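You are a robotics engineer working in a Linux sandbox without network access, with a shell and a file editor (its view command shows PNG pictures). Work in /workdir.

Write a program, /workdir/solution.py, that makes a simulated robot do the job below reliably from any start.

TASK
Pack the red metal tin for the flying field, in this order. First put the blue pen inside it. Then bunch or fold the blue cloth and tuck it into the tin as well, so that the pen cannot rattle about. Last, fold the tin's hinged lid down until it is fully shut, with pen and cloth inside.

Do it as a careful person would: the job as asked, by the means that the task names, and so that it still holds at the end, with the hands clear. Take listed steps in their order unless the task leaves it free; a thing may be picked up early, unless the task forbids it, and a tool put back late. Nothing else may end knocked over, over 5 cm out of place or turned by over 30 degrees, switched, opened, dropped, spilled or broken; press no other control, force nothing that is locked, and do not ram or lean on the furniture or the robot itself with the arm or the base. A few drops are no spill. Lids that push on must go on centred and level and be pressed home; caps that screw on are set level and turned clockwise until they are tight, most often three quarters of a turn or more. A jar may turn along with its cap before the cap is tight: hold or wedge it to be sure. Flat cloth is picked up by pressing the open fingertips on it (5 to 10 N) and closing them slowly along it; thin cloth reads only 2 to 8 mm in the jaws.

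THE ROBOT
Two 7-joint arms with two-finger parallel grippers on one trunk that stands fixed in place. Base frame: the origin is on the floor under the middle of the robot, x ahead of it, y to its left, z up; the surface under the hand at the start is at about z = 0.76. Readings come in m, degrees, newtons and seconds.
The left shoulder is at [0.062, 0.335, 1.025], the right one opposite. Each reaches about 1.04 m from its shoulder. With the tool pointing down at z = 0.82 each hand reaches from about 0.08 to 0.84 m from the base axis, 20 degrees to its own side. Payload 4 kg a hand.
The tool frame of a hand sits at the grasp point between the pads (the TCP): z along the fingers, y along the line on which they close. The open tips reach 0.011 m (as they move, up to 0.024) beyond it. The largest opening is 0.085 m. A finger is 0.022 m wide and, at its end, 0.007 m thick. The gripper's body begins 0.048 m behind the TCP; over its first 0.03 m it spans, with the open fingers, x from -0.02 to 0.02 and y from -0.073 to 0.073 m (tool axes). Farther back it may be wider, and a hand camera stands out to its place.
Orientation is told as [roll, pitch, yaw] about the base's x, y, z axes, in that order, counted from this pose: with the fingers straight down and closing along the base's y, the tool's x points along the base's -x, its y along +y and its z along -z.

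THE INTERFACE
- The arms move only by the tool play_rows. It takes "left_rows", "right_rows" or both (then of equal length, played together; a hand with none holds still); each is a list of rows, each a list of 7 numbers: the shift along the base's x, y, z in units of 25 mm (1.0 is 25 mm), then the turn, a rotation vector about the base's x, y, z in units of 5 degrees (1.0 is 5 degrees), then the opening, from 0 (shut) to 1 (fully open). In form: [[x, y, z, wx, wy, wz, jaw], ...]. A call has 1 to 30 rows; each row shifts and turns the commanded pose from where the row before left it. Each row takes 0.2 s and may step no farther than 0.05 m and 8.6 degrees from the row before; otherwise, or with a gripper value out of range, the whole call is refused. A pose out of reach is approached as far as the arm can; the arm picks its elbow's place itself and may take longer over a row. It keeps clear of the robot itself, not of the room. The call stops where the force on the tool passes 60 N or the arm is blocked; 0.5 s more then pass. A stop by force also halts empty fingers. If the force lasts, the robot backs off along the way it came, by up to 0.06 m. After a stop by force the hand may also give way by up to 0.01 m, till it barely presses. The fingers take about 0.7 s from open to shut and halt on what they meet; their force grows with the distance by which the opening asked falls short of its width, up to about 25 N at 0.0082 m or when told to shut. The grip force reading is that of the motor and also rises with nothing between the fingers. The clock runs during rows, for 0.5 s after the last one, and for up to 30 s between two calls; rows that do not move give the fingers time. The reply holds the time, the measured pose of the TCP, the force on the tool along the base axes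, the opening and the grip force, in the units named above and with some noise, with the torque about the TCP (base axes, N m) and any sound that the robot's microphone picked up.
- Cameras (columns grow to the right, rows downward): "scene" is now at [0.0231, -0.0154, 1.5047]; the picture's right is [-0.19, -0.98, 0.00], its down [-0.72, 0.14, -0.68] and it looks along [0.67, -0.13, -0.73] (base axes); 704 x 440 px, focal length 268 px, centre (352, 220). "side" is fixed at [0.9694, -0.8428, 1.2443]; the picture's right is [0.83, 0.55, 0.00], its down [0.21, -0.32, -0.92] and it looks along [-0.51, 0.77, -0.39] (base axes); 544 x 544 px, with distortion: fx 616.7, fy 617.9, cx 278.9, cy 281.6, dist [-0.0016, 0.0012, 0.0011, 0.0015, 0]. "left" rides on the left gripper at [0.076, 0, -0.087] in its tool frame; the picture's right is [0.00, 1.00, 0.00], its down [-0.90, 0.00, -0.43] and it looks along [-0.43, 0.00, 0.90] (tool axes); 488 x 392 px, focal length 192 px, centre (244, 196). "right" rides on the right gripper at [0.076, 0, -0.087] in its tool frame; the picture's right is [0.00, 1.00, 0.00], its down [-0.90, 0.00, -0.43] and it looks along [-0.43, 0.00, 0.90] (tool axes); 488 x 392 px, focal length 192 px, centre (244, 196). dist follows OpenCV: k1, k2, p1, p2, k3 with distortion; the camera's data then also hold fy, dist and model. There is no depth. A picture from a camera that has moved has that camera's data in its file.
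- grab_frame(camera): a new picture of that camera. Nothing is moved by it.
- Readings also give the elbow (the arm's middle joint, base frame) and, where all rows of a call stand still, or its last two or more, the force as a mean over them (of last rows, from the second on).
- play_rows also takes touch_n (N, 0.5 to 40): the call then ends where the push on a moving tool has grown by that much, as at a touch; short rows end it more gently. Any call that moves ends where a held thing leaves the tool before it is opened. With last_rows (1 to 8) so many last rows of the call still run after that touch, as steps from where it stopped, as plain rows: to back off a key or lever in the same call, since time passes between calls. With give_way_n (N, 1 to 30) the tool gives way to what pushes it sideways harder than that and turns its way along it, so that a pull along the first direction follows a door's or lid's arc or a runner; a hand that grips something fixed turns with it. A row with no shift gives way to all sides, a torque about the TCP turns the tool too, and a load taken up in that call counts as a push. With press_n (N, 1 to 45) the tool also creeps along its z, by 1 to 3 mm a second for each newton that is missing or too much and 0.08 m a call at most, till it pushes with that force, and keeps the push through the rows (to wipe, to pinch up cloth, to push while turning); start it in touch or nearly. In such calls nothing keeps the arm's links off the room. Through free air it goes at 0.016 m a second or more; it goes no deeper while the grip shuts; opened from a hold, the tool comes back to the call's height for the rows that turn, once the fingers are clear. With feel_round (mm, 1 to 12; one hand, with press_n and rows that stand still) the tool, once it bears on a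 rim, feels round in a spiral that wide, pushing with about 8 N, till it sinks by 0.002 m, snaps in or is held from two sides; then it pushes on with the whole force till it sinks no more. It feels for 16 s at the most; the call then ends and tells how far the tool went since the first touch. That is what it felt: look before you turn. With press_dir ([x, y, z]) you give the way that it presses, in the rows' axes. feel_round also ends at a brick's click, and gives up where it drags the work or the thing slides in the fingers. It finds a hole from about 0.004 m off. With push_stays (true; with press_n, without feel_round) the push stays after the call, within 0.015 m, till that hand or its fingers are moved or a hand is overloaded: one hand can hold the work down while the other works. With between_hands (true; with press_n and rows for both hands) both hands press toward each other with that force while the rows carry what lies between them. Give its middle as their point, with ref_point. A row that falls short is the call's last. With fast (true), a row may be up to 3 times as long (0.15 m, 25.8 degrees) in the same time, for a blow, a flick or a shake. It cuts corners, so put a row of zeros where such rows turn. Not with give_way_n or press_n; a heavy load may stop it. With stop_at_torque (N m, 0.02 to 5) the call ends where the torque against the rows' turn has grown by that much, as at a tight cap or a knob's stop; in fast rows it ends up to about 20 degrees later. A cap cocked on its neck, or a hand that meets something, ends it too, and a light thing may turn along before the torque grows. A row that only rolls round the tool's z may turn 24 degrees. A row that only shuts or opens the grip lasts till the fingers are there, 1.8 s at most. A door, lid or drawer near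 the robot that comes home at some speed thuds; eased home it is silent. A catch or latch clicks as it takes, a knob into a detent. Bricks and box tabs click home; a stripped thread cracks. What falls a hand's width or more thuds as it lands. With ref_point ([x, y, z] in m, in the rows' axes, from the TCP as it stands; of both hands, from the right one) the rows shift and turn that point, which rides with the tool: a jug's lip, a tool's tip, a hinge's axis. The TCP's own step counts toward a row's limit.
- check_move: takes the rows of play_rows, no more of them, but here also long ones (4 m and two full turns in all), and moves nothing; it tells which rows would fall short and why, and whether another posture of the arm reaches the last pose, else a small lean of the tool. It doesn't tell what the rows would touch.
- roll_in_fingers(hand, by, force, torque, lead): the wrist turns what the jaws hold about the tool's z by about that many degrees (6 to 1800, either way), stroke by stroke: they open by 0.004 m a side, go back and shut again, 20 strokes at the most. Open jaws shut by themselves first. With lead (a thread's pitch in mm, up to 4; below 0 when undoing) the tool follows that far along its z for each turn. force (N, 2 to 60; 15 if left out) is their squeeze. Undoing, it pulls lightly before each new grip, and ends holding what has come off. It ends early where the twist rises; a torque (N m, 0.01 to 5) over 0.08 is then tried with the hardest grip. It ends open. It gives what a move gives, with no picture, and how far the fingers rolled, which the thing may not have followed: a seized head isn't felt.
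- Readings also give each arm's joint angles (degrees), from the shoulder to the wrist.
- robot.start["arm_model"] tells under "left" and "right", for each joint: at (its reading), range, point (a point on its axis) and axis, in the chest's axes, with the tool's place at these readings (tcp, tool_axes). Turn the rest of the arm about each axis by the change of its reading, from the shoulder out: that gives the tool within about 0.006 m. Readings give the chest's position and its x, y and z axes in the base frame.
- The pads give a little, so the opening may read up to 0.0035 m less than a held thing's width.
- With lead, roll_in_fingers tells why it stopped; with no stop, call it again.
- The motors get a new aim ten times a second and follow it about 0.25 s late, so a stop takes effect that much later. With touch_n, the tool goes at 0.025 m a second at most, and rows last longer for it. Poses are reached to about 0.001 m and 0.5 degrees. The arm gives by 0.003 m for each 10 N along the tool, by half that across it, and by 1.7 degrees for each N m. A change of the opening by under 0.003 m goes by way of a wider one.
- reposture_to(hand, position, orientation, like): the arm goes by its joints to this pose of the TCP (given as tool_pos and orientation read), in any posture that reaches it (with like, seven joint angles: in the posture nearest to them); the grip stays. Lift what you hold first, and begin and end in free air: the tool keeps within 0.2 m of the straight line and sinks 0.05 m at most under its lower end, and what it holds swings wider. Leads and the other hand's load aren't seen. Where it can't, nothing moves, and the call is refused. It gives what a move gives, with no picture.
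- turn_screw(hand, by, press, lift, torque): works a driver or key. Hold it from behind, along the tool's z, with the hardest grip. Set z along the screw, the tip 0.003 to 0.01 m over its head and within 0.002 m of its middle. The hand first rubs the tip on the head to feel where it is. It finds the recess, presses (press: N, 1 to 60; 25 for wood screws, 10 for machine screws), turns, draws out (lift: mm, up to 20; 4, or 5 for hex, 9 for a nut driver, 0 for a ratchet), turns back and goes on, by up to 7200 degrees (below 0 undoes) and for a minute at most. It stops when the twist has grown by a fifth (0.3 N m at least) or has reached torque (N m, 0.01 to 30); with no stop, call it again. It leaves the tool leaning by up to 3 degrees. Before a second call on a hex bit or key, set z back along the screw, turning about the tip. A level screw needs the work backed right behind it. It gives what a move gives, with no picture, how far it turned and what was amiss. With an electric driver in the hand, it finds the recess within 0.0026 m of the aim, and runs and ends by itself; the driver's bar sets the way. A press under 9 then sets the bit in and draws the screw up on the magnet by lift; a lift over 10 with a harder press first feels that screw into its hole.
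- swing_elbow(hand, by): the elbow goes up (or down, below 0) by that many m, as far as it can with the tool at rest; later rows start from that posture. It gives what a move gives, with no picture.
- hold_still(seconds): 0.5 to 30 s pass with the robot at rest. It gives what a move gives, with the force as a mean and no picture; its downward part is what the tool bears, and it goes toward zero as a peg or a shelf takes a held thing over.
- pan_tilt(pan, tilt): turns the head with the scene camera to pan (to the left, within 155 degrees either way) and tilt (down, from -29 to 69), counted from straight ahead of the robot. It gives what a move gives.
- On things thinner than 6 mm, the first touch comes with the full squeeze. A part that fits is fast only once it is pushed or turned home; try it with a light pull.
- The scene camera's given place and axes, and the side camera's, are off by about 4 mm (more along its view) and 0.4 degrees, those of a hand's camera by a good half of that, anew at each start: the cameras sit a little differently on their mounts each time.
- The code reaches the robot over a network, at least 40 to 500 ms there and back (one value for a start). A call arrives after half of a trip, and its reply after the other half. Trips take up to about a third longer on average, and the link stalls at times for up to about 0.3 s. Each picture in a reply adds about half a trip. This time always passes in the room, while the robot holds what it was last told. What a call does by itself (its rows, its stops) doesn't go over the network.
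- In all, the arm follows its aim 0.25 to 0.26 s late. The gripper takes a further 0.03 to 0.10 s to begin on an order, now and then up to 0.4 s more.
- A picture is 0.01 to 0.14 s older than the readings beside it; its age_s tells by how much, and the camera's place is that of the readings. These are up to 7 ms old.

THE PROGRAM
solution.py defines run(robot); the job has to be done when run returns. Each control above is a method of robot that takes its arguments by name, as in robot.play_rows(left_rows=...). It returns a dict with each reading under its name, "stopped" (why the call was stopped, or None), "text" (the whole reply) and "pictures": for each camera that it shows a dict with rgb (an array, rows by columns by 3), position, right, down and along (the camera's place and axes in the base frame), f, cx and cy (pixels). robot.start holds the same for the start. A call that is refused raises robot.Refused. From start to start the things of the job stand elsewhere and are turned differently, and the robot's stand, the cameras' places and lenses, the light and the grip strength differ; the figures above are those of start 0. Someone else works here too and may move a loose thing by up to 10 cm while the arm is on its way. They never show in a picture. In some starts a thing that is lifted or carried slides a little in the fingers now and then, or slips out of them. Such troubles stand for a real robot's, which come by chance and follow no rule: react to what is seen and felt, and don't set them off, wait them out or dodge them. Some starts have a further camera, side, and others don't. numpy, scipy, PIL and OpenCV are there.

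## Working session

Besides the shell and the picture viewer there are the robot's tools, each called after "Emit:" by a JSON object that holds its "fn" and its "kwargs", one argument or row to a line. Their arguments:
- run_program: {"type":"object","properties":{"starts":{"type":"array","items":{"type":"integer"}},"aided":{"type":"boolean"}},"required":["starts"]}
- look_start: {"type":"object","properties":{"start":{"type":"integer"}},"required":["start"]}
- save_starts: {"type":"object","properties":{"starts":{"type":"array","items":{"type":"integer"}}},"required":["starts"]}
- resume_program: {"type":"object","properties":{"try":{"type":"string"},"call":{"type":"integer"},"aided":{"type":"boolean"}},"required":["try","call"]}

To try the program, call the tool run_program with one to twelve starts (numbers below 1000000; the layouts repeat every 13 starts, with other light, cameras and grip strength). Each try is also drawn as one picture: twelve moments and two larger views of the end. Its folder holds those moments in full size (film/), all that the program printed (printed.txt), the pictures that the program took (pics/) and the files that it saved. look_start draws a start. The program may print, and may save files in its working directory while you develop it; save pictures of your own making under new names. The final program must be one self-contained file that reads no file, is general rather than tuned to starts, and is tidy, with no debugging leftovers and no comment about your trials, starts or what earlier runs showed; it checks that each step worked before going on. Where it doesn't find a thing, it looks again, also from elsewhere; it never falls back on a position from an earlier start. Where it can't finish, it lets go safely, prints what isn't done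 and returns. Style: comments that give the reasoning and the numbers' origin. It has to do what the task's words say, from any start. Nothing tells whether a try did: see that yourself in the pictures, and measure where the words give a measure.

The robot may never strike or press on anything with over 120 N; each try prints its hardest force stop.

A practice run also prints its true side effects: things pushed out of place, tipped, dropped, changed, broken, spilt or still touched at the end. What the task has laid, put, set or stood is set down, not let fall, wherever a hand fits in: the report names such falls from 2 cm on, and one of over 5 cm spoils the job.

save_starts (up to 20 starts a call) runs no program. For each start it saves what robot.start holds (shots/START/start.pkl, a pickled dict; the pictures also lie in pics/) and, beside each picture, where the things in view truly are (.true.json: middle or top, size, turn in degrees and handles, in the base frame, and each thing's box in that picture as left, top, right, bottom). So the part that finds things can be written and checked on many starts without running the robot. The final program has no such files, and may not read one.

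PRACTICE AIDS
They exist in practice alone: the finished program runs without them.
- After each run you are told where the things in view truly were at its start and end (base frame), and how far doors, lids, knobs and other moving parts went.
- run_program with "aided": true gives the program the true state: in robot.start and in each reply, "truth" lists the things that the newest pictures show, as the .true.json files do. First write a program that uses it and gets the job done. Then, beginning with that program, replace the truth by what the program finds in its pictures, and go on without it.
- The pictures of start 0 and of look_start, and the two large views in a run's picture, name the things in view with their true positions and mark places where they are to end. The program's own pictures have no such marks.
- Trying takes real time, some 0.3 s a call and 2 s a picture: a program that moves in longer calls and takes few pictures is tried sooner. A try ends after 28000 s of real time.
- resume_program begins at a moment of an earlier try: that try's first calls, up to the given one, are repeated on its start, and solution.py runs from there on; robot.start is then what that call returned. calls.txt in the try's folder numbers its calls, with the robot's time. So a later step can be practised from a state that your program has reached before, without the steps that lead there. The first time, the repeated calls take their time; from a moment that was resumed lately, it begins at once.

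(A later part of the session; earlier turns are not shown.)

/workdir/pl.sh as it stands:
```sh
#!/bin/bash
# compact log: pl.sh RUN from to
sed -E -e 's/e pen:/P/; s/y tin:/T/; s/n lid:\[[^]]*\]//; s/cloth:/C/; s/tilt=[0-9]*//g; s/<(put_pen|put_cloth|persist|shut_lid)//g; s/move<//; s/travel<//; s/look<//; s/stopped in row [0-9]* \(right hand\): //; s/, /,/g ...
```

Emit:
{"fn": "run_program", "kwargs": {
  "starts": [13,14,15,16,17,19,22,24],
  "aided": true
}}

```text
start 13: the program ran to its end; ended at 109 s after 64 calls; force stops 0; side effects: none; picture: runs/025_start13/film.png
truly, at the start (base frame, m): blue pen middle [0.808, -0.251, 0.765], turned -163.0 degrees; battery tin middle [0.369, -0.062, 0.793], turned -9.0 degrees; lint-free cloth middle [0.402, -0.327, 0.761]; battery tin lid middle [0.379, -0.001, 0.878], turned to 102.0 degrees (shut 0.0, open 102.0); third propeller nut middle [0.578, -0.455, 0.869], turned -90.0 degrees; third motor middle [0.578, -0.455, 0.834], turned to 0.0 degrees (shut 0.0, open 360.0); servo tester mains plug middle [0.685, 0.11, 0.785], turned -90.0 degrees; cell checker middle [0.675, -0.025, 0.77], turned -78.0 degrees; servo tester mains cord middle [0.644, 0.149, 0.77]; bench scale tare button middle [0.566, 0.216, 0.779], slid to -0.0 (shut 0.0, open 0.002); usb supply plug middle [0.63, -0.14, 0.783], turned -90.0 degrees; servo tester knob middle [0.78, 0.122, 0.786], turned to 90.0 degrees (shut 0.0, open 180.0); yellow battery power plug middle [0.717, -0.491, 0.825], turned -6.0 degrees; drone power socket middle [0.715, -0.512, 0.828], turned -6.0 degrees; servo tester switch middle [0.775, 0.165, 0.791], turned to -22.0 degrees (shut -22.0, open 22.0); fireproof charging mat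 middle [0.775, -0.005, 0.762], turned -90.0 degrees
truly, at the end (base frame, m): blue pen middle [0.458, -0.134, 0.765], turned 175.0 degrees; battery tin middle [0.369, -0.062, 0.793], turned -9.0 degrees; lint-free cloth middle [0.402, -0.327, 0.761]; battery tin lid middle [0.379, -0.001, 0.878], turned to 102.0 degrees (shut 0.0, open 102.0); third propeller nut middle [0.578, -0.455, 0.869], turned -90.0 degrees; third motor middle [0.578, -0.455, 0.834], turned to 0.0 degrees (shut 0.0, open 360.0); usb supply plug middle [0.63, -0.14, 0.783], turned -90.0 degrees
truly, parts that move: battery tin lid turns from 0 (shut) to 102 (open) degrees: 102 at the start, 102 to 102 on the way, 102 at the end; third motor turns from 0 (shut) to 360 (open) degrees: 0 at the start, 0 to 0 on the way, 0 at the end; bench scale tare button slides from 0 (shut) to 2 (open) mm: -0 at the start, -0 to -0 on the way, -0 at the end; servo tester knob turns from 0 (shut) to 180 (open) degrees: 90 at the start, 90 to 90 on the way, 90 at the end; servo tester switch turns from -22 (shut) to 22 (open) degrees: -22 at the start, -22 to -22 on the way, -22 at the end; notebook cover turns from 0 (shut) to 180 (open) degrees: -0 at the start, -0 to -0 on the way, -0 at the end
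dropped at 0.84 [ 0.413 -0.117  1.005]
Trying again: dropped.
Trying again: the hand does not fit in there.
Trying again: the hand does not fit in there.
Trying again: the hand does not fit in there.
Trying again: the hand does not fit in there.
Trying again: the hand does not fit in there.
Trying again: the hand does not fit in there.
Trying again: the hand does not fit in there.
Not done: getting the pen into the tin, the cloth into the tin, the lid shut (8 attempts did not get the pen into the tin).
cpu 4.573635553

start 14: the program ran to its end; ended at 112 s after 53 calls; force stops 0; side effects: none; picture: runs/025_start14/film.png
truly, at the start (base frame, m): blue pen middle [0.809, -0.251, 0.765], turned -163.0 degrees; battery tin middle [0.332, -0.087, 0.793], turned 91.0 degrees; lint-free cloth middle [0.402, -0.327, 0.761]; battery tin lid middle [0.27, -0.088, 0.878], turned to 102.0 degrees (shut 0.0, open 102.0); third propeller nut middle [0.578, -0.455, 0.869], turned -90.0 degrees; third motor middle [0.578, -0.455, 0.834], turned to 0.0 degrees (shut 0.0, open 360.0); bench scale tare button middle [0.566, 0.216, 0.779], slid to -0.0 (shut 0.0, open 0.002); servo tester mains plug middle [0.685, 0.11, 0.785], turned -90.0 degrees; servo tester mains cord middle [0.644, 0.149, 0.77]; usb supply plug middle [0.63, -0.14, 0.783], turned -90.0 degrees; cell checker middle [0.675, -0.025, 0.77], turned -78.0 degrees
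truly, at the end (base frame, m): blue pen middle [0.314, -0.086, 0.768], turned -89.0 degrees; battery tin middle [0.331, -0.087, 0.793], turned 91.0 degrees; lint-free cloth middle [0.402, -0.327, 0.761]; battery tin lid middle [0.269, -0.088, 0.878], turned to 102.0 degrees (shut 0.0, open 102.0); usb supply plug middle [0.63, -0.14, 0.783], turned -90.0 degrees
truly, parts that move: battery tin lid turns from 0 (shut) to 102 (open) degrees: 102 at the start, 102 to 102 on the way, 102 at the end; third motor turns from 0 (shut) to 360 (open) degrees: 0 at the start, 0 to 0 on the way, 0 at the end; bench scale tare button slides from 0 (shut) to 2 (open) mm: -0 at the start, -0 to -0 on the way, -0 at the end; notebook cover turns from 0 (shut) to 180 (open) degrees: -0 at the start, -0 to -0 on the way, -0 at the end; second motor turns from 0 (shut) to 360 (open) degrees: 0 at the start, 0 to 0 on the way, 0 at the end; top drawer unit drawer slides from 0 (shut) to 455 (open) mm: 0 at the start, 0 to 0 on the way, 0 at the end
dropped at 0.43 [ 0.562 -0.193  1.005]
Trying again: dropped.
Done: the pen and the cloth are in the tin, and its lid is shut.
cpu 2.993792202

start 15: the program ran to its end; ended at 137 s after 75 calls; force stops 0; side effects: none; picture: runs/025_start15/film.png
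truly, at the start (base frame, m): blue pen middle [0.808, -0.251, 0.765], turned -163.0 degrees; battery tin middle [0.452, 0.035, 0.793], turned 163.0 degrees; lint-free cloth middle [0.402, -0.327, 0.761]; battery tin lid middle [0.434, -0.024, 0.878], turned to 102.0 degrees (shut 0.0, open 102.0); third propeller nut middle [0.578, -0.455, 0.869], turned -90.0 degrees; third motor middle [0.578, -0.455, 0.834], turned to 0.0 degrees (shut 0.0, open 360.0); bench scale tare button middle [0.566, 0.216, 0.779], slid to -0.0 (shut 0.0, open 0.002); servo tester mains cord middle [0.644, 0.149, 0.77]; servo tester mains plug middle [0.685, 0.11, 0.785], turned -90.0 degrees; bench scale middle [0.645, 0.265, 0.769], turned -90.0 degrees; usb supply plug middle [0.63, -0.14, 0.783], turned -90.0 degrees; yellow battery power plug middle [0.717, -0.491, 0.825], turned -6.0 degrees; red battery lead middle [0.74, -0.43, 0.809]; black battery lead middle [0.734, -0.431, 0.803]; drone power socket middle [0.715, -0.512, 0.828], turned -6.0 degrees; cell checker middle [0.675, -0.025, 0.77], turned -78.0 degrees
truly, at the end (base frame, m): blue pen middle [0.453, 0.018, 0.768], turned -15.0 degrees; battery tin middle [0.452, 0.035, 0.793], turned 163.0 degrees; lint-free cloth middle [0.402, -0.327, 0.761]; battery tin lid middle [0.434, -0.024, 0.878], turned to 102.0 degrees (shut 0.0, open 102.0); bench scale tare button middle [0.566, 0.216, 0.779], slid to -0.0 (shut 0.0, open 0.002); servo tester mains plug middle [0.685, 0.11, 0.785], turned -90.0 degrees; servo tester mains cord middle [0.644, 0.149, 0.77]; cell checker middle [0.675, -0.025, 0.77], turned -78.0 degrees; usb supply plug middle [0.63, -0.14, 0.783], turned -90.0 degrees; bench scale middle [0.645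, 0.265, 0.769], turned -90.0 degrees
truly, parts that move: battery tin lid turns from 0 (shut) to 102 (open) degrees: 102 at the start, 102 to 102 on the way, 102 at the end; third motor turns from 0 (shut) to 360 (open) degrees: 0 at the start, 0 to 0 on the way, 0 at the end; bench scale tare button slides from 0 (shut) to 2 (open) mm: -0 at the start, -0 to -0 on the way, -0 at the end; servo tester knob turns from 0 (shut) to 180 (open) degrees: 90 at the start, 90 to 90 on the way, 90 at the end; servo tester switch turns from -22 (shut) to 22 (open) degrees: -22 at the start, -22 to -22 on the way, -22 at the end; notebook cover turns from 0 (shut) to 180 (open) degrees: -0 at the start, -0 to -0 on the way, -0 at the end; top drawer unit drawer slides from 0 (shut) to 455 (open) mm: 0 at the start, 0 to 0 on the way, 0 at the end
dropped at 0.73 [ 0.52  -0.024  1.005]
Trying again: dropped.
Trying again: stopped in row 8 (right hand): the held thing left the tool; the commanded pose is now the measured one.
Done: the pen and the cloth are in the tin, and its lid is shut.
cpu 3.5113271510000006

start 16: the program ran to its end; ended at 65 s after 29 calls; force stops 0; side effects: pen was dropped, not set down; picture: runs/025_start16/film.png
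truly, at the start (base frame, m): blue pen middle [0.808, -0.351, 0.765], turned -163.0 degrees; battery tin middle [0.373, 0.035, 0.793], turned -150.0 degrees; lint-free cloth middle [0.402, -0.427, 0.761]; battery tin lid middle [0.404, -0.019, 0.878], turned to 102.0 degrees (shut 0.0, open 102.0); third propeller nut middle [0.578, -0.555, 0.869], turned -90.0 degrees; third motor middle [0.578, -0.555, 0.834], turned to 0.0 degrees (shut 0.0, open 360.0); bench scale tare button middle [0.566, 0.116, 0.779], slid to -0.0 (shut 0.0, open 0.002); usb supply plug middle [0.63, -0.24, 0.783], turned -90.0 degrees; servo tester mains plug middle [0.685, 0.01, 0.785], turned -90.0 degrees; servo tester mains cord middle [0.644, 0.049, 0.77]; bench scale middle [0.645, 0.165, 0.769], turned -90.0 degrees; servo tester switch middle [0.775, 0.065, 0.791], turned to -22.0 degrees (shut -22.0, open 22.0); yellow note pad middle [0.741, -0.396, 0.763], turned 73.0 degrees; red battery lead middle [0.74, -0.53, 0.809]; black battery lead middle [0.734, -0.531, 0.803]; servo tester knob middle [0.78, 0.022, 0.786], turned to 90.0 degrees (shut 0.0, open 180.0)
truly, at the end (base frame, m): blue pen middle [0.35, 0.045, 0.768], turned 45.0 degrees; battery tin middle [0.373, 0.035, 0.793], turned -150.0 degrees; lint-free cloth middle [0.402, -0.427, 0.761]; battery tin lid middle [0.404, -0.019, 0.878], turned to 102.0 degrees (shut 0.0, open 102.0); bench scale tare button middle [0.566, 0.116, 0.779], slid to -0.0 (shut 0.0, open 0.002); servo tester mains cord middle [0.644, 0.049, 0.77]
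truly, parts that move: battery tin lid turns from 0 (shut) to 102 (open) degrees: 102 at the start, 102 to 102 on the way, 102 at the end; third motor turns from 0 (shut) to 360 (open) degrees: 0 at the start, 0 to 0 on the way, 0 at the end; bench scale tare button slides from 0 (shut) to 2 (open) mm: -0 at the start, -0 to -0 on the way, -0 at the end; servo tester switch turns from -22 (shut) to 22 (open) degrees: -22 at the start, -22 to -22 on the way, -22 at the end; servo tester knob turns from 0 (shut) to 180 (open) degrees: 90 at the start, 90 to 90 on the way, 90 at the end; notebook cover turns from 0 (shut) to 180 (open) degrees: -0 at the start, -0 to -0 on the way, -0 at the end; second motor turns from 0 (shut) to 360 (open) degrees: 0 at the start, 0 to 0 on the way, 0 at the end
dropped at 0.83 [ 0.413 -0.015  1.005]
Trying again: dropped.
Done: the pen and the cloth are in the tin, and its lid is shut.
cpu 2.671746402

start 17: the program ran to its end; ended at 122 s after 63 calls; force stops 0; side effects: motor screw tipped; picture: runs/025_start17/film.png
truly, at the start (base frame, m): blue pen middle [0.809, -0.301, 0.765], turned -163.0 degrees; battery tin middle [0.391, -0.152, 0.793], turned -161.0 degrees; lint-free cloth middle [0.402, -0.377, 0.761]; battery tin lid middle [0.411, -0.21, 0.878], turned to 102.0 degrees (shut 0.0, open 102.0); third propeller nut middle [0.578, -0.505, 0.869], turned -90.0 degrees; third motor middle [0.578, -0.505, 0.834], turned to 0.0 degrees (shut 0.0, open 360.0); bench scale tare button middle [0.566, 0.166, 0.779], slid to -0.0 (shut 0.0, open 0.002); usb supply plug middle [0.63, -0.19, 0.783], turned -90.0 degrees; cell checker middle [0.675, -0.075, 0.77], turned -78.0 degrees; servo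 tester mains cord middle [0.644, 0.099, 0.77]; servo tester mains plug middle [0.685, 0.06, 0.785], turned -90.0 degrees
truly, at the end (base frame, m): blue pen middle [0.403, -0.166, 0.768], turned 24.0 degrees; battery tin middle [0.391, -0.152, 0.793], turned -161.0 degrees; lint-free cloth middle [0.402, -0.377, 0.761]; battery tin lid middle [0.412, -0.211, 0.878], turned to 102.0 degrees (shut 0.0, open 102.0); usb supply plug middle [0.63, -0.19, 0.783], turned -90.0 degrees
truly, parts that move: battery tin lid turns from 0 (shut) to 102 (open) degrees: 102 at the start, 101.9 to 102 on the way, 102 at the end; third motor turns from 0 (shut) to 360 (open) degrees: 0 at the start, 0 to 0 on the way, 0 at the end; bench scale tare button slides from 0 (shut) to 2 (open) mm: -0 at the start, -0 to -0 on the way, -0 at the end; notebook cover turns from 0 (shut) to 180 (open) degrees: -0 at the start, -0 to -0 on the way, -0 at the end; second motor turns from 0 (shut) to 360 (open) degrees: 0 at the start, 0 to 0 on the way, 0 at the end; top drawer unit drawer slides from 0 (shut) to 455 (open) mm: 0 at the start, 0 to 0 on the way, 0 at the end
dropped at 0.64 [ 0.497 -0.195  1.005]
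Trying again: dropped.
Done: the pen and the cloth are in the tin, and its lid is shut.
cpu 3.6998344239999996

start 19: the program ran to its end; ended at 112 s after 58 calls; force stops 0; side effects: none; picture: runs/025_start19/film.png
truly, at the start (base frame, m): blue pen middle [0.809, -0.301, 0.765], turned -163.0 degrees; battery tin middle [0.437, -0.045, 0.793], turned -131.0 degrees; lint-free cloth middle [0.402, -0.377, 0.761]; battery tin lid middle [0.484, -0.085, 0.878], turned to 102.0 degrees (shut 0.0, open 102.0); third propeller nut middle [0.578, -0.505, 0.869], turned -90.0 degrees; third motor middle [0.578, -0.505, 0.834], turned to 0.0 degrees (shut 0.0, open 360.0); bench scale tare button middle [0.566, 0.166, 0.779], slid to -0.0 (shut 0.0, open 0.002); servo tester mains cord middle [0.644, 0.099, 0.77]; servo tester mains plug middle [0.685, 0.06, 0.785], turned -90.0 degrees; yellow battery power plug middle [0.717, -0.541, 0.825], turned -6.0 degrees; drone power socket middle [0.715, -0.562, 0.828], turned -6.0 degrees; bench scale middle [0.645, 0.215, 0.769], turned -90.0 degrees; red battery lead middle [0.74, -0.48, 0.809]; black battery lead middle [0.734, -0.481, 0.803]; radio module middle [0.669, -0.655, 0.844], turned -40.0 degrees; usb supply plug middle [0.63, -0.19, 0.783], turned -90.0 degrees
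truly, at the end (base frame, m): blue pen middle [0.447, -0.056, 0.768], turned -133.0 degrees; battery tin middle [0.437, -0.045, 0.793], turned -131.0 degrees; lint-free cloth middle [0.402, -0.377, 0.761]; battery tin lid middle [0.484, -0.085, 0.878], turned to 102.0 degrees (shut 0.0, open 102.0); bench scale tare button middle [0.566, 0.166, 0.779], slid to -0.0 (shut 0.0, open 0.002); servo tester mains plug middle [0.685, 0.06, 0.785], turned -90.0 degrees; usb supply plug middle [0.63, -0.19, 0.783], turned -90.0 degrees; servo tester mains cord middle [0.644, 0.099, 0.77]; cell checker middle [0.675, -0.075, 0.77], turned -78.0 degrees
truly, parts that move: battery tin lid turns from 0 (shut) to 102 (open) degrees: 102 at the start, 102 to 102 on the way, 102 at the end; third motor turns from 0 (shut) to 360 (open) degrees: 0 at the start, 0 to 0 on the way, 0 at the end; bench scale tare button slides from 0 (shut) to 2 (open) mm: -0 at the start, -0 to -0 on the way, -0 at the end; servo tester knob turns from 0 (shut) to 180 (open) degrees: 90 at the start, 90 to 90 on the way, 90 at the end; notebook cover turns from 0 (shut) to 180 (open) degrees: -0 at the start, -0 to -0 on the way, -0 at the end; second motor turns from 0 (shut) to 360 (open) degrees: 0 at the start, 0 to 0 on the way, 0 at the end; top drawer unit drawer slides from 0 (shut) to 455 (open) mm: 0 at the start, 0 to 0 on the way, 0 at the end
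dropped at 0.55 [ 0.548 -0.158  1.005]
Trying again: dropped.
Done: the pen and the cloth are in the tin, and its lid is shut.
cpu 3.2154991809999998

start 22: the program ran to its end; ended at 109 s after 53 calls; force stops 0; side effects: none; picture: runs/025_start22/film.png
truly, at the start (base frame, m): blue pen middle [0.809, -0.301, 0.765], turned -163.0 degrees; battery tin middle [0.386, 0.027, 0.793], turned -177.0 degrees; lint-free cloth middle [0.402, -0.377, 0.761]; battery tin lid middle [0.39, -0.035, 0.878], turned to 102.0 degrees (shut 0.0, open 102.0); bench scale tare button middle [0.566, 0.166, 0.779], slid to -0.0 (shut 0.0, open 0.002); servo tester mains cord middle [0.644, 0.099, 0.77]; servo tester mains plug middle [0.685, 0.06, 0.785], turned -90.0 degrees; bench scale middle [0.645, 0.215, 0.769], turned -90.0 degrees; third propeller nut middle [0.578, -0.505, 0.869], turned -90.0 degrees; cell checker middle [0.675, -0.075, 0.77], turned -78.0 degrees
truly, at the end (base frame, m): blue pen middle [0.393, 0.012, 0.768], turned -174.0 degrees; battery tin middle [0.386, 0.027, 0.793], turned -177.0 degrees; lint-free cloth middle [0.402, -0.377, 0.761]; battery tin lid middle [0.39, -0.035, 0.878], turned to 101.9 degrees (shut 0.0, open 102.0); bench scale tare button middle [0.566, 0.166, 0.779], slid to -0.0 (shut 0.0, open 0.002); servo tester mains cord middle [0.644, 0.099, 0.77]; servo tester mains plug middle [0.685, 0.06, 0.785], turned -90.0 degrees
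truly, parts that move: battery tin lid turns from 0 (shut) to 102 (open) degrees: 102 at the start, 101.9 to 102 on the way, 101.9 at the end; bench scale tare button slides from 0 (shut) to 2 (open) mm: -0 at the start, -0 to -0 on the way, -0 at the end; third motor turns from 0 (shut) to 360 (open) degrees: 0 at the start, 0 to 0 on the way, 0 at the end; servo tester knob turns from 0 (shut) to 180 (open) degrees: 90 at the start, 90 to 90 on the way, 90 at the end; servo tester switch turns from -22 (shut) to 22 (open) degrees: -22 at the start, -22 to -22 on the way, -22 at the end; notebook cover turns from 0 (shut) to 180 (open) degrees: -0 at the start, -0 to -0 on the way, -0 at the end; second motor turns from 0 (shut) to 360 (open) degrees: 0 at the start, 0 to 0 on the way, 0 at the end; top drawer unit drawer slides from 0 (shut) to 455 (open) mm: 0 at the start, 0 to 0 on the way, 0 at the end
dropped at 0.15 [ 0.66  -0.259  1.005]
Trying again: dropped.
Done: the pen and the cloth are in the tin, and its lid is shut.
cpu 3.351366965

start 24: the program ran to its end; ended at 106 s after 53 calls; force stops 0; side effects: none; picture: runs/025_start24/film.png
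truly, at the start (base frame, m): blue pen middle [0.808, -0.351, 0.765], turned -163.0 degrees; battery tin middle [0.419, 0.091, 0.793], turned -35.0 degrees; lint-free cloth middle [0.402, -0.427, 0.761]; battery tin lid middle [0.454, 0.142, 0.878], turned to 102.0 degrees (shut 0.0, open 102.0); bench scale tare button middle [0.566, 0.116, 0.779], slid to -0.0 (shut 0.0, open 0.002); usb supply plug middle [0.63, -0.24, 0.783], turned -90.0 degrees; bench scale middle [0.645, 0.165, 0.769], turned -90.0 degrees; third propeller nut middle [0.578, -0.555, 0.869], turned -90.0 degrees; servo tester mains cord middle [0.644, 0.049, 0.77]; servo tester mains plug middle [0.685, 0.01, 0.785], turned -90.0 degrees; third motor middle [0.578, -0.555, 0.834], turned to 0.0 degrees (shut 0.0, open 360.0); cell checker middle [0.675, -0.125, 0.77], turned -78.0 degrees; yellow note pad middle [0.741, -0.396, 0.763], turned 73.0 degrees
truly, at the end (base frame, m): blue pen middle [0.43, 0.107, 0.768], turned 146.0 degrees; battery tin middle [0.419, 0.091, 0.793], turned -35.0 degrees; lint-free cloth middle [0.402, -0.427, 0.761]; battery tin lid middle [0.455, 0.142, 0.878], turned to 102.0 degrees (shut 0.0, open 102.0); bench scale tare button middle [0.566, 0.116, 0.779], slid to -0.0 (shut 0.0, open 0.002); servo tester mains cord middle [0.644, 0.049, 0.77]; bench scale middle [0.645, 0.165, 0.769], turned -90.0 degrees; servo tester mains plug middle [0.685, 0.01, 0.785], turned -90.0 degrees
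truly, parts that move: battery tin lid turns from 0 (shut) to 102 (open) degrees: 102 at the start, 102 to 102 on the way, 102 at the end; bench scale tare button slides from 0 (shut) to 2 (open) mm: -0 at the start, -0 to -0 on the way, -0 at the end; third motor turns from 0 (shut) to 360 (open) degrees: 0 at the start, 0 to 0 on the way, 0 at the end; servo tester knob turns from 0 (shut) to 180 (open) degrees: 90 at the start, 90 to 90 on the way, 90 at the end; notebook cover turns from 0 (shut) to 180 (open) degrees: -0 at the start, -0 to -0 on the way, -0 at the end; second motor turns from 0 (shut) to 360 (open) degrees: 0 at the start, 0 to 0 on the way, 0 at the end; top drawer unit drawer slides from 0 (shut) to 455 (open) mm: 0 at the start, 0 to 0 on the way, 0 at the end
dropped at 0.48 [ 0.558 -0.15   1.005]
Trying again: dropped.
Done: the pen and the cloth are in the tin, and its lid is shut.
cpu 3.3021633360000004
```

```bash
cd /workdir; ./pl.sh 025_start17 | sed -n '36,90p' | sed -E 's/ T\[.*//' | grep -v "withdraw\|refit" | cut -c1-150; grep -o "^#[0-9]* pic" runs/025_start17/log.txt | tr '\n' ' '
```

```text
#24 t54.9 pick_pen r [0.7853,-0.3077,0.7855] [0,4,-163] F [-0.1,-0.6,0.2] g 0.0256 0 
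#25 t56.3 set_opening<pick_pen r [0.7853,-0.3078,0.7856] [0,4,-163] F [0.2,0.1,-0.1] g 0.0105 34 
#26 t58.0 pick_pen r [0.7832,-0.3084,0.8161] [0,4,-163] F [0.1,0.0,-0.2] g 0.0105 34 
#28 t63.7 _hover<lower_pen r [0.497,-0.1922,1.005] [0,0,-166] F [0.3,-0.7,-0.2] g 0.0105 34 
#29 t64.9 set_opening<_hover<lower_pen r [0.4974,-0.1923,1.0049] [0,0,-166] F [-0.9,-0.1,-0.7] g 0.0204 0 thud
#30 t66.2 set_opening<_hover<lower_pen r [0.4974,-0.1923,1.0049] [0,0,-166] F [0.1,0.0,-1.5] g 0.0 25 
Trying again: dropped.
#31 t68.5 take_view<watch_tin<hover_over_tin r [0.3826,-0.1245,0.9869] [12,0,-161] F [0.8,0.7,-0.5] g 0.0 25 
#32 take_view<watch_tin<hover_over_tin<_hover P[0.676,-0.428,0.765] yaw=-70.0
 => pens [Pen(mid [ 0.6756 -0.4309 0.7675],-69.2,0.57)]
 => pen_shows_in_tin False
#33 t71.1 look_down<find_pen r [0.3847,-0.1768,0.9892] [0,15,-162] F [-0.6,-0.3,-0.7] g 0.0 25 
#34 look_down<find_pen P[0.676,-0.428,0.765] yaw=-70.0
 => pens [Pen(mid [ 0.6732 -0.4213 0.765 ],-70.1,0.29)]
#35 t74.0 look_around<candidates<find_pen r [0.3798,-0.1996,1.1206] [0,0,-180] F [0.3,-0.1,-0.2] g 0.0 26 
#36 look_around<candidates<find_pen P[0.676,-0.428,0.765] yaw=-70.0
 => pens []
#37 t77.3 look_around<candidates<find_pen r [0.5799,-0.2785,1.0601] [0,15,-180] F [0.0,-0.1,-0.4] g 0.0 25 
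#38 look_around<candidates<find_pen P[0.676,-0.428,0.765] yaw=-70.0
 => pens [Pen(mid [ 0.6776 -0.4289 0.765 ],-70.1,0.95)]
#39 t80.5 look_down<find_pen r [0.5956,-0.381,0.9882] [0,15,169] F [0.5,-0.2,-0.7] g 0.0 25 
#40 look_down<find_pen P[0.676,-0.428,0.765] yaw=-70.0
 => pens [Pen(mid [ 0.6777 -0.4295 0.765 ],-69.8,0.98)]
#41 t83.5 look_down<find_pen r [0.5769,-0.48,0.9891] [0,15,170] F [-0.7,0.4,0.3] g 0.0 25 
#42 look_down<find_pen P[0.676,-0.428,0.765] yaw=-70.0
 => pens [Pen(mid [ 0.6778 -0.4292 0.765 ],-70.1,0.99)]
 => pens [Pen(mid [ 0.6778 -0.4292 0.765 ],-70.1,0.99)]
 => find_pen Pen(mid [ 0.6778 -0.4292 0.765 ],-70.1,0.99)
#43 look P[0.676,-0.428,0.765] yaw=-70.0
 => pens [Pen(mid [ 0.6774 -0.4295 0.7675],-70.1,0.98)]
 => pen_shows_in_tin False
#44 t88.1 pick_pen r [0.6848,-0.4491,0.8912] [0,0,110] F [0.1,0.2,1.0] g 0.0259 0 
#45 pick_pen P[0.676,-0.428,0.765] yaw=-70.0
 => pens [Pen(mid [ 0.6774 -0.4284 0.765 ],-70.1,0.99)]
#46 t90.0 pick_pen r [0.6843,-0.4479,0.8278] [0,0,110] F [-0.7,0.2,0.1] g 0.0259 0 
#47 pick_pen P[0.676,-0.428,0.765] yaw=-70.0
 => pens [Pen(mid [ 0.6766 -0.4272 0.765 ],-69.9,1.00)]
#48 t91.6 pick_pen r [0.6838,-0.4465,0.8029] [0,0,110] F [0.0,-0.3,0.1] g 0.0259 0 
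#49 t93.9 feel<pick_pen r [0.6842,-0.4466,0.7837] [0,0,110] F [0.1,-0.4,0.7] g 0.0259 0 TOUCH 
#50 t95.0 pick_pen r [0.6839,-0.4466,0.7848] [0,0,110] F [-0.2,0.0,-0.4] g 0.0259 0 
#51 t96.5 set_opening<pick_pen r [0.6839,-0.4466,0.7848] [0,0,110] F [0.2,0.3,0.4] g 0.0107 34 
#52 t98.2 pick_pen r [0.6834,-0.4468,0.8153] [0,0,110] F [0.0,0.0,0.2] g 0.0107 34 
#54 t105.7 take_view<watch_tin<hover_over_tin r [0.3762,-0.1289,0.9851] [12,8,-159] F [0.6,0.2,0.0] g 0.0107 34 
#55 take_view<watch_tin<hover_over_tin<_hover<lower_pen P[0.361,-0.138,0.964] yaw=21.0
 => see_held_pen Pen(mid [-0.0213 0.0005 0.0202],0.0,1.00)
#56 t108.0 set_into_tin<lower_pen r [0.3894,-0.1327,0.9077] [12,8,-159] F [-0.2,-0.3,-0.5] g 0.0107 34 
#57 set_into_tin<lower_pen P[0.375,-0.143,0.887] yaw=21.0
#58 t112.4 feel<set_into_tin<lower_pen r [0.4066,-0.1442,0.8301] [12,8,-159] F [-0.2,-0.6,-0.5] g 0.0107 34 
#59 t115.6 feel<set_into_tin<lower_pen r [0.4147,-0.1555,0.8025] [12,8,-159] F [-0.4,1.0,-0.8] g 0.0107 34 TOUCH 
#60 t116.9 set_opening<set_into_tin<lower_pen r [0.4145,-0.1559,0.8027] [12,8,-159] F [-0.2,1.6,0.1] g 0.0178 0 
#4 pic #6 pic #8 pic #10 pic #12 pic #14 pic #16 pic #17 pic #19 pic #21 pic #32 pic #34 pic #36 pic #38 pic #40 pic #42 pic #43 pic #45 pic #47 pic #55 pic #57 pic #62 pic 
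```

```bash
cd /workdir && ls && wc -l src/*.py && cat src/a_head.py
```

```text
build.sh
dev
key.py
mont.py
mp.py
old
pc.sh
pics
pics.py
pl.sh
runs
shots
solution.py
src
start0
summ.py
v
xb.sh
  118 src/a_head.py
  396 src/b_see.py
  176 src/c_arm.py
  520 src/d_job.py
 1210 total
"""Pack the red tin: pen in, cloth on top of it, lid down.

The right hand does the carrying and its camera does the measuring. Every step
looks again just before it touches anything, since things may have been moved,
and checks its result before the next step begins.

Lengths are in m and angles in degrees, in the base frame unless noted.
"""
import functools
import itertools
import math
from typing import NamedTuple

import cv2
import numpy as np
from scipy.ndimage import map_coordinates
from scipy.optimize import least_squares
from scipy.spatial.transform import Rotation

TABLE = 0.76                      # height of the bench, from the robot's description
UP = np.array([0.0, 0.0, 1.0])

# The tin, measured in rectified hand-camera pictures. Its own axes are "along"
# (the hinge), "back" (toward the hinge) and "up", from the middle of its foot.
HALF_LENGTH, HALF_WIDTH, RIM = 0.098, 0.046, 0.066
WALL = 0.0025
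HINGE_BACK = 0.0487               # the hinge lies at rim height, just behind the back wall
LID_SPAN = (0.002, 0.096)         # the lid's sheet, counted from the hinge
LID_SHEET = 0.003                 # its thickness
LID_OPEN = 102.0                  # where the open lid rests
TAB_END = 0.114                   # the metal tab stands out beyond the lid's free edge

# The pen, measured likewise: a blue barrel, then a silver ring and a black tip.
PEN_LENGTH, PEN_BARREL, PEN_RADIUS = 0.14, 0.095, 0.005

# The gripper, from the robot's description.
FULL_GAP = 0.085
TIP_OPEN, TIP_SHUT = 0.011, 0.024  # how far the fingertips reach beyond the TCP
CAMERA_OUT, CAMERA_UP = 0.076, 0.087   # the hand camera's place along the tool's x, and above the TCP

# The shut gripper's outline, measured in the side camera's pictures: how far it stands out
# at these heights above the TCP. Opening adds half the gap along y, up to HAND_WIDEST.
HAND_HEIGHTS = (-0.024, 0.0, 0.022, 0.070, 0.085)
HAND_HALF_Y = (0.007, 0.017, 0.036, 0.065, 0.065)
HAND_CAMERA_SIDE = (0.011, 0.011, 0.020, 0.030, 0.095)
HAND_FAR_SIDE = (0.011, 0.011, 0.020, 0.030, 0.060)
HAND_WIDEST = 0.073


class Setback(Exception):
    """Something did not go as planned; the step is taken up again from a fresh look."""


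class Unfinished(Exception):
    """A step cannot be completed; the text says what is left undone."""


# ---------------------------------------------------------------- geometry

class Pose(NamedTuple):
    """The TCP's place, and the tool's axes as columns."""
    place: np.ndarray
    axes: np.ndarray

    def shifted(self, by):
        return Pose(self.place + by, self.axes)

    def drawn_back(self, distance):
        """This pose moved back along the fingers."""
        return self.shifted(-distance * self.axes[:, 2])


def direction(degrees):
    """The level unit vector with this heading."""
    return np.array([math.cos(math.radians(degrees)), math.sin(math.radians(degrees)), 0.0])


def heading(vector):
    return math.degrees(math.atan2(vector[1], vector[0]))


def wrap(degrees):
    return (degrees + 180.0) % 360.0 - 180.0


def level_distance(a, b):
    return math.hypot(a[0] - b[0], a[1] - b[1])


def corner_angle(a, b, opposite):
    """The angle between the sides a and b of a triangle."""
    return math.degrees(math.acos(np.clip((a * a + b * b - opposite * opposite) / (2 * a * b), -1, 1)))


def turn(rotation_vector):
    return Rotation.from_rotvec(rotation_vector, degrees=True).as_matrix()


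def angle_between(axes, other_axes):
    return math.degrees(Rotation.from_matrix(axes @ other_axes.T).magnitude())


def fingers_down(camera_heading):
    """Tool axes (as columns) with the fingers straight down and the camera on the given side."""
    x = direction(camera_heading)
    return np.column_stack([x, np.cross(-UP, x), -UP])


def leaning(axes, toward, degrees):
    """These tool axes, tipped so that the wrist leans toward a level direction."""
    return turn(np.cross(UP, toward) * degrees) @ axes


def tip_reach(gap):
    """How far the fingertips reach beyond the TCP; their links swing on an arc as they open."""
    return TIP_SHUT - (TIP_SHUT - TIP_OPEN) * (gap / FULL_GAP) ** 2
```

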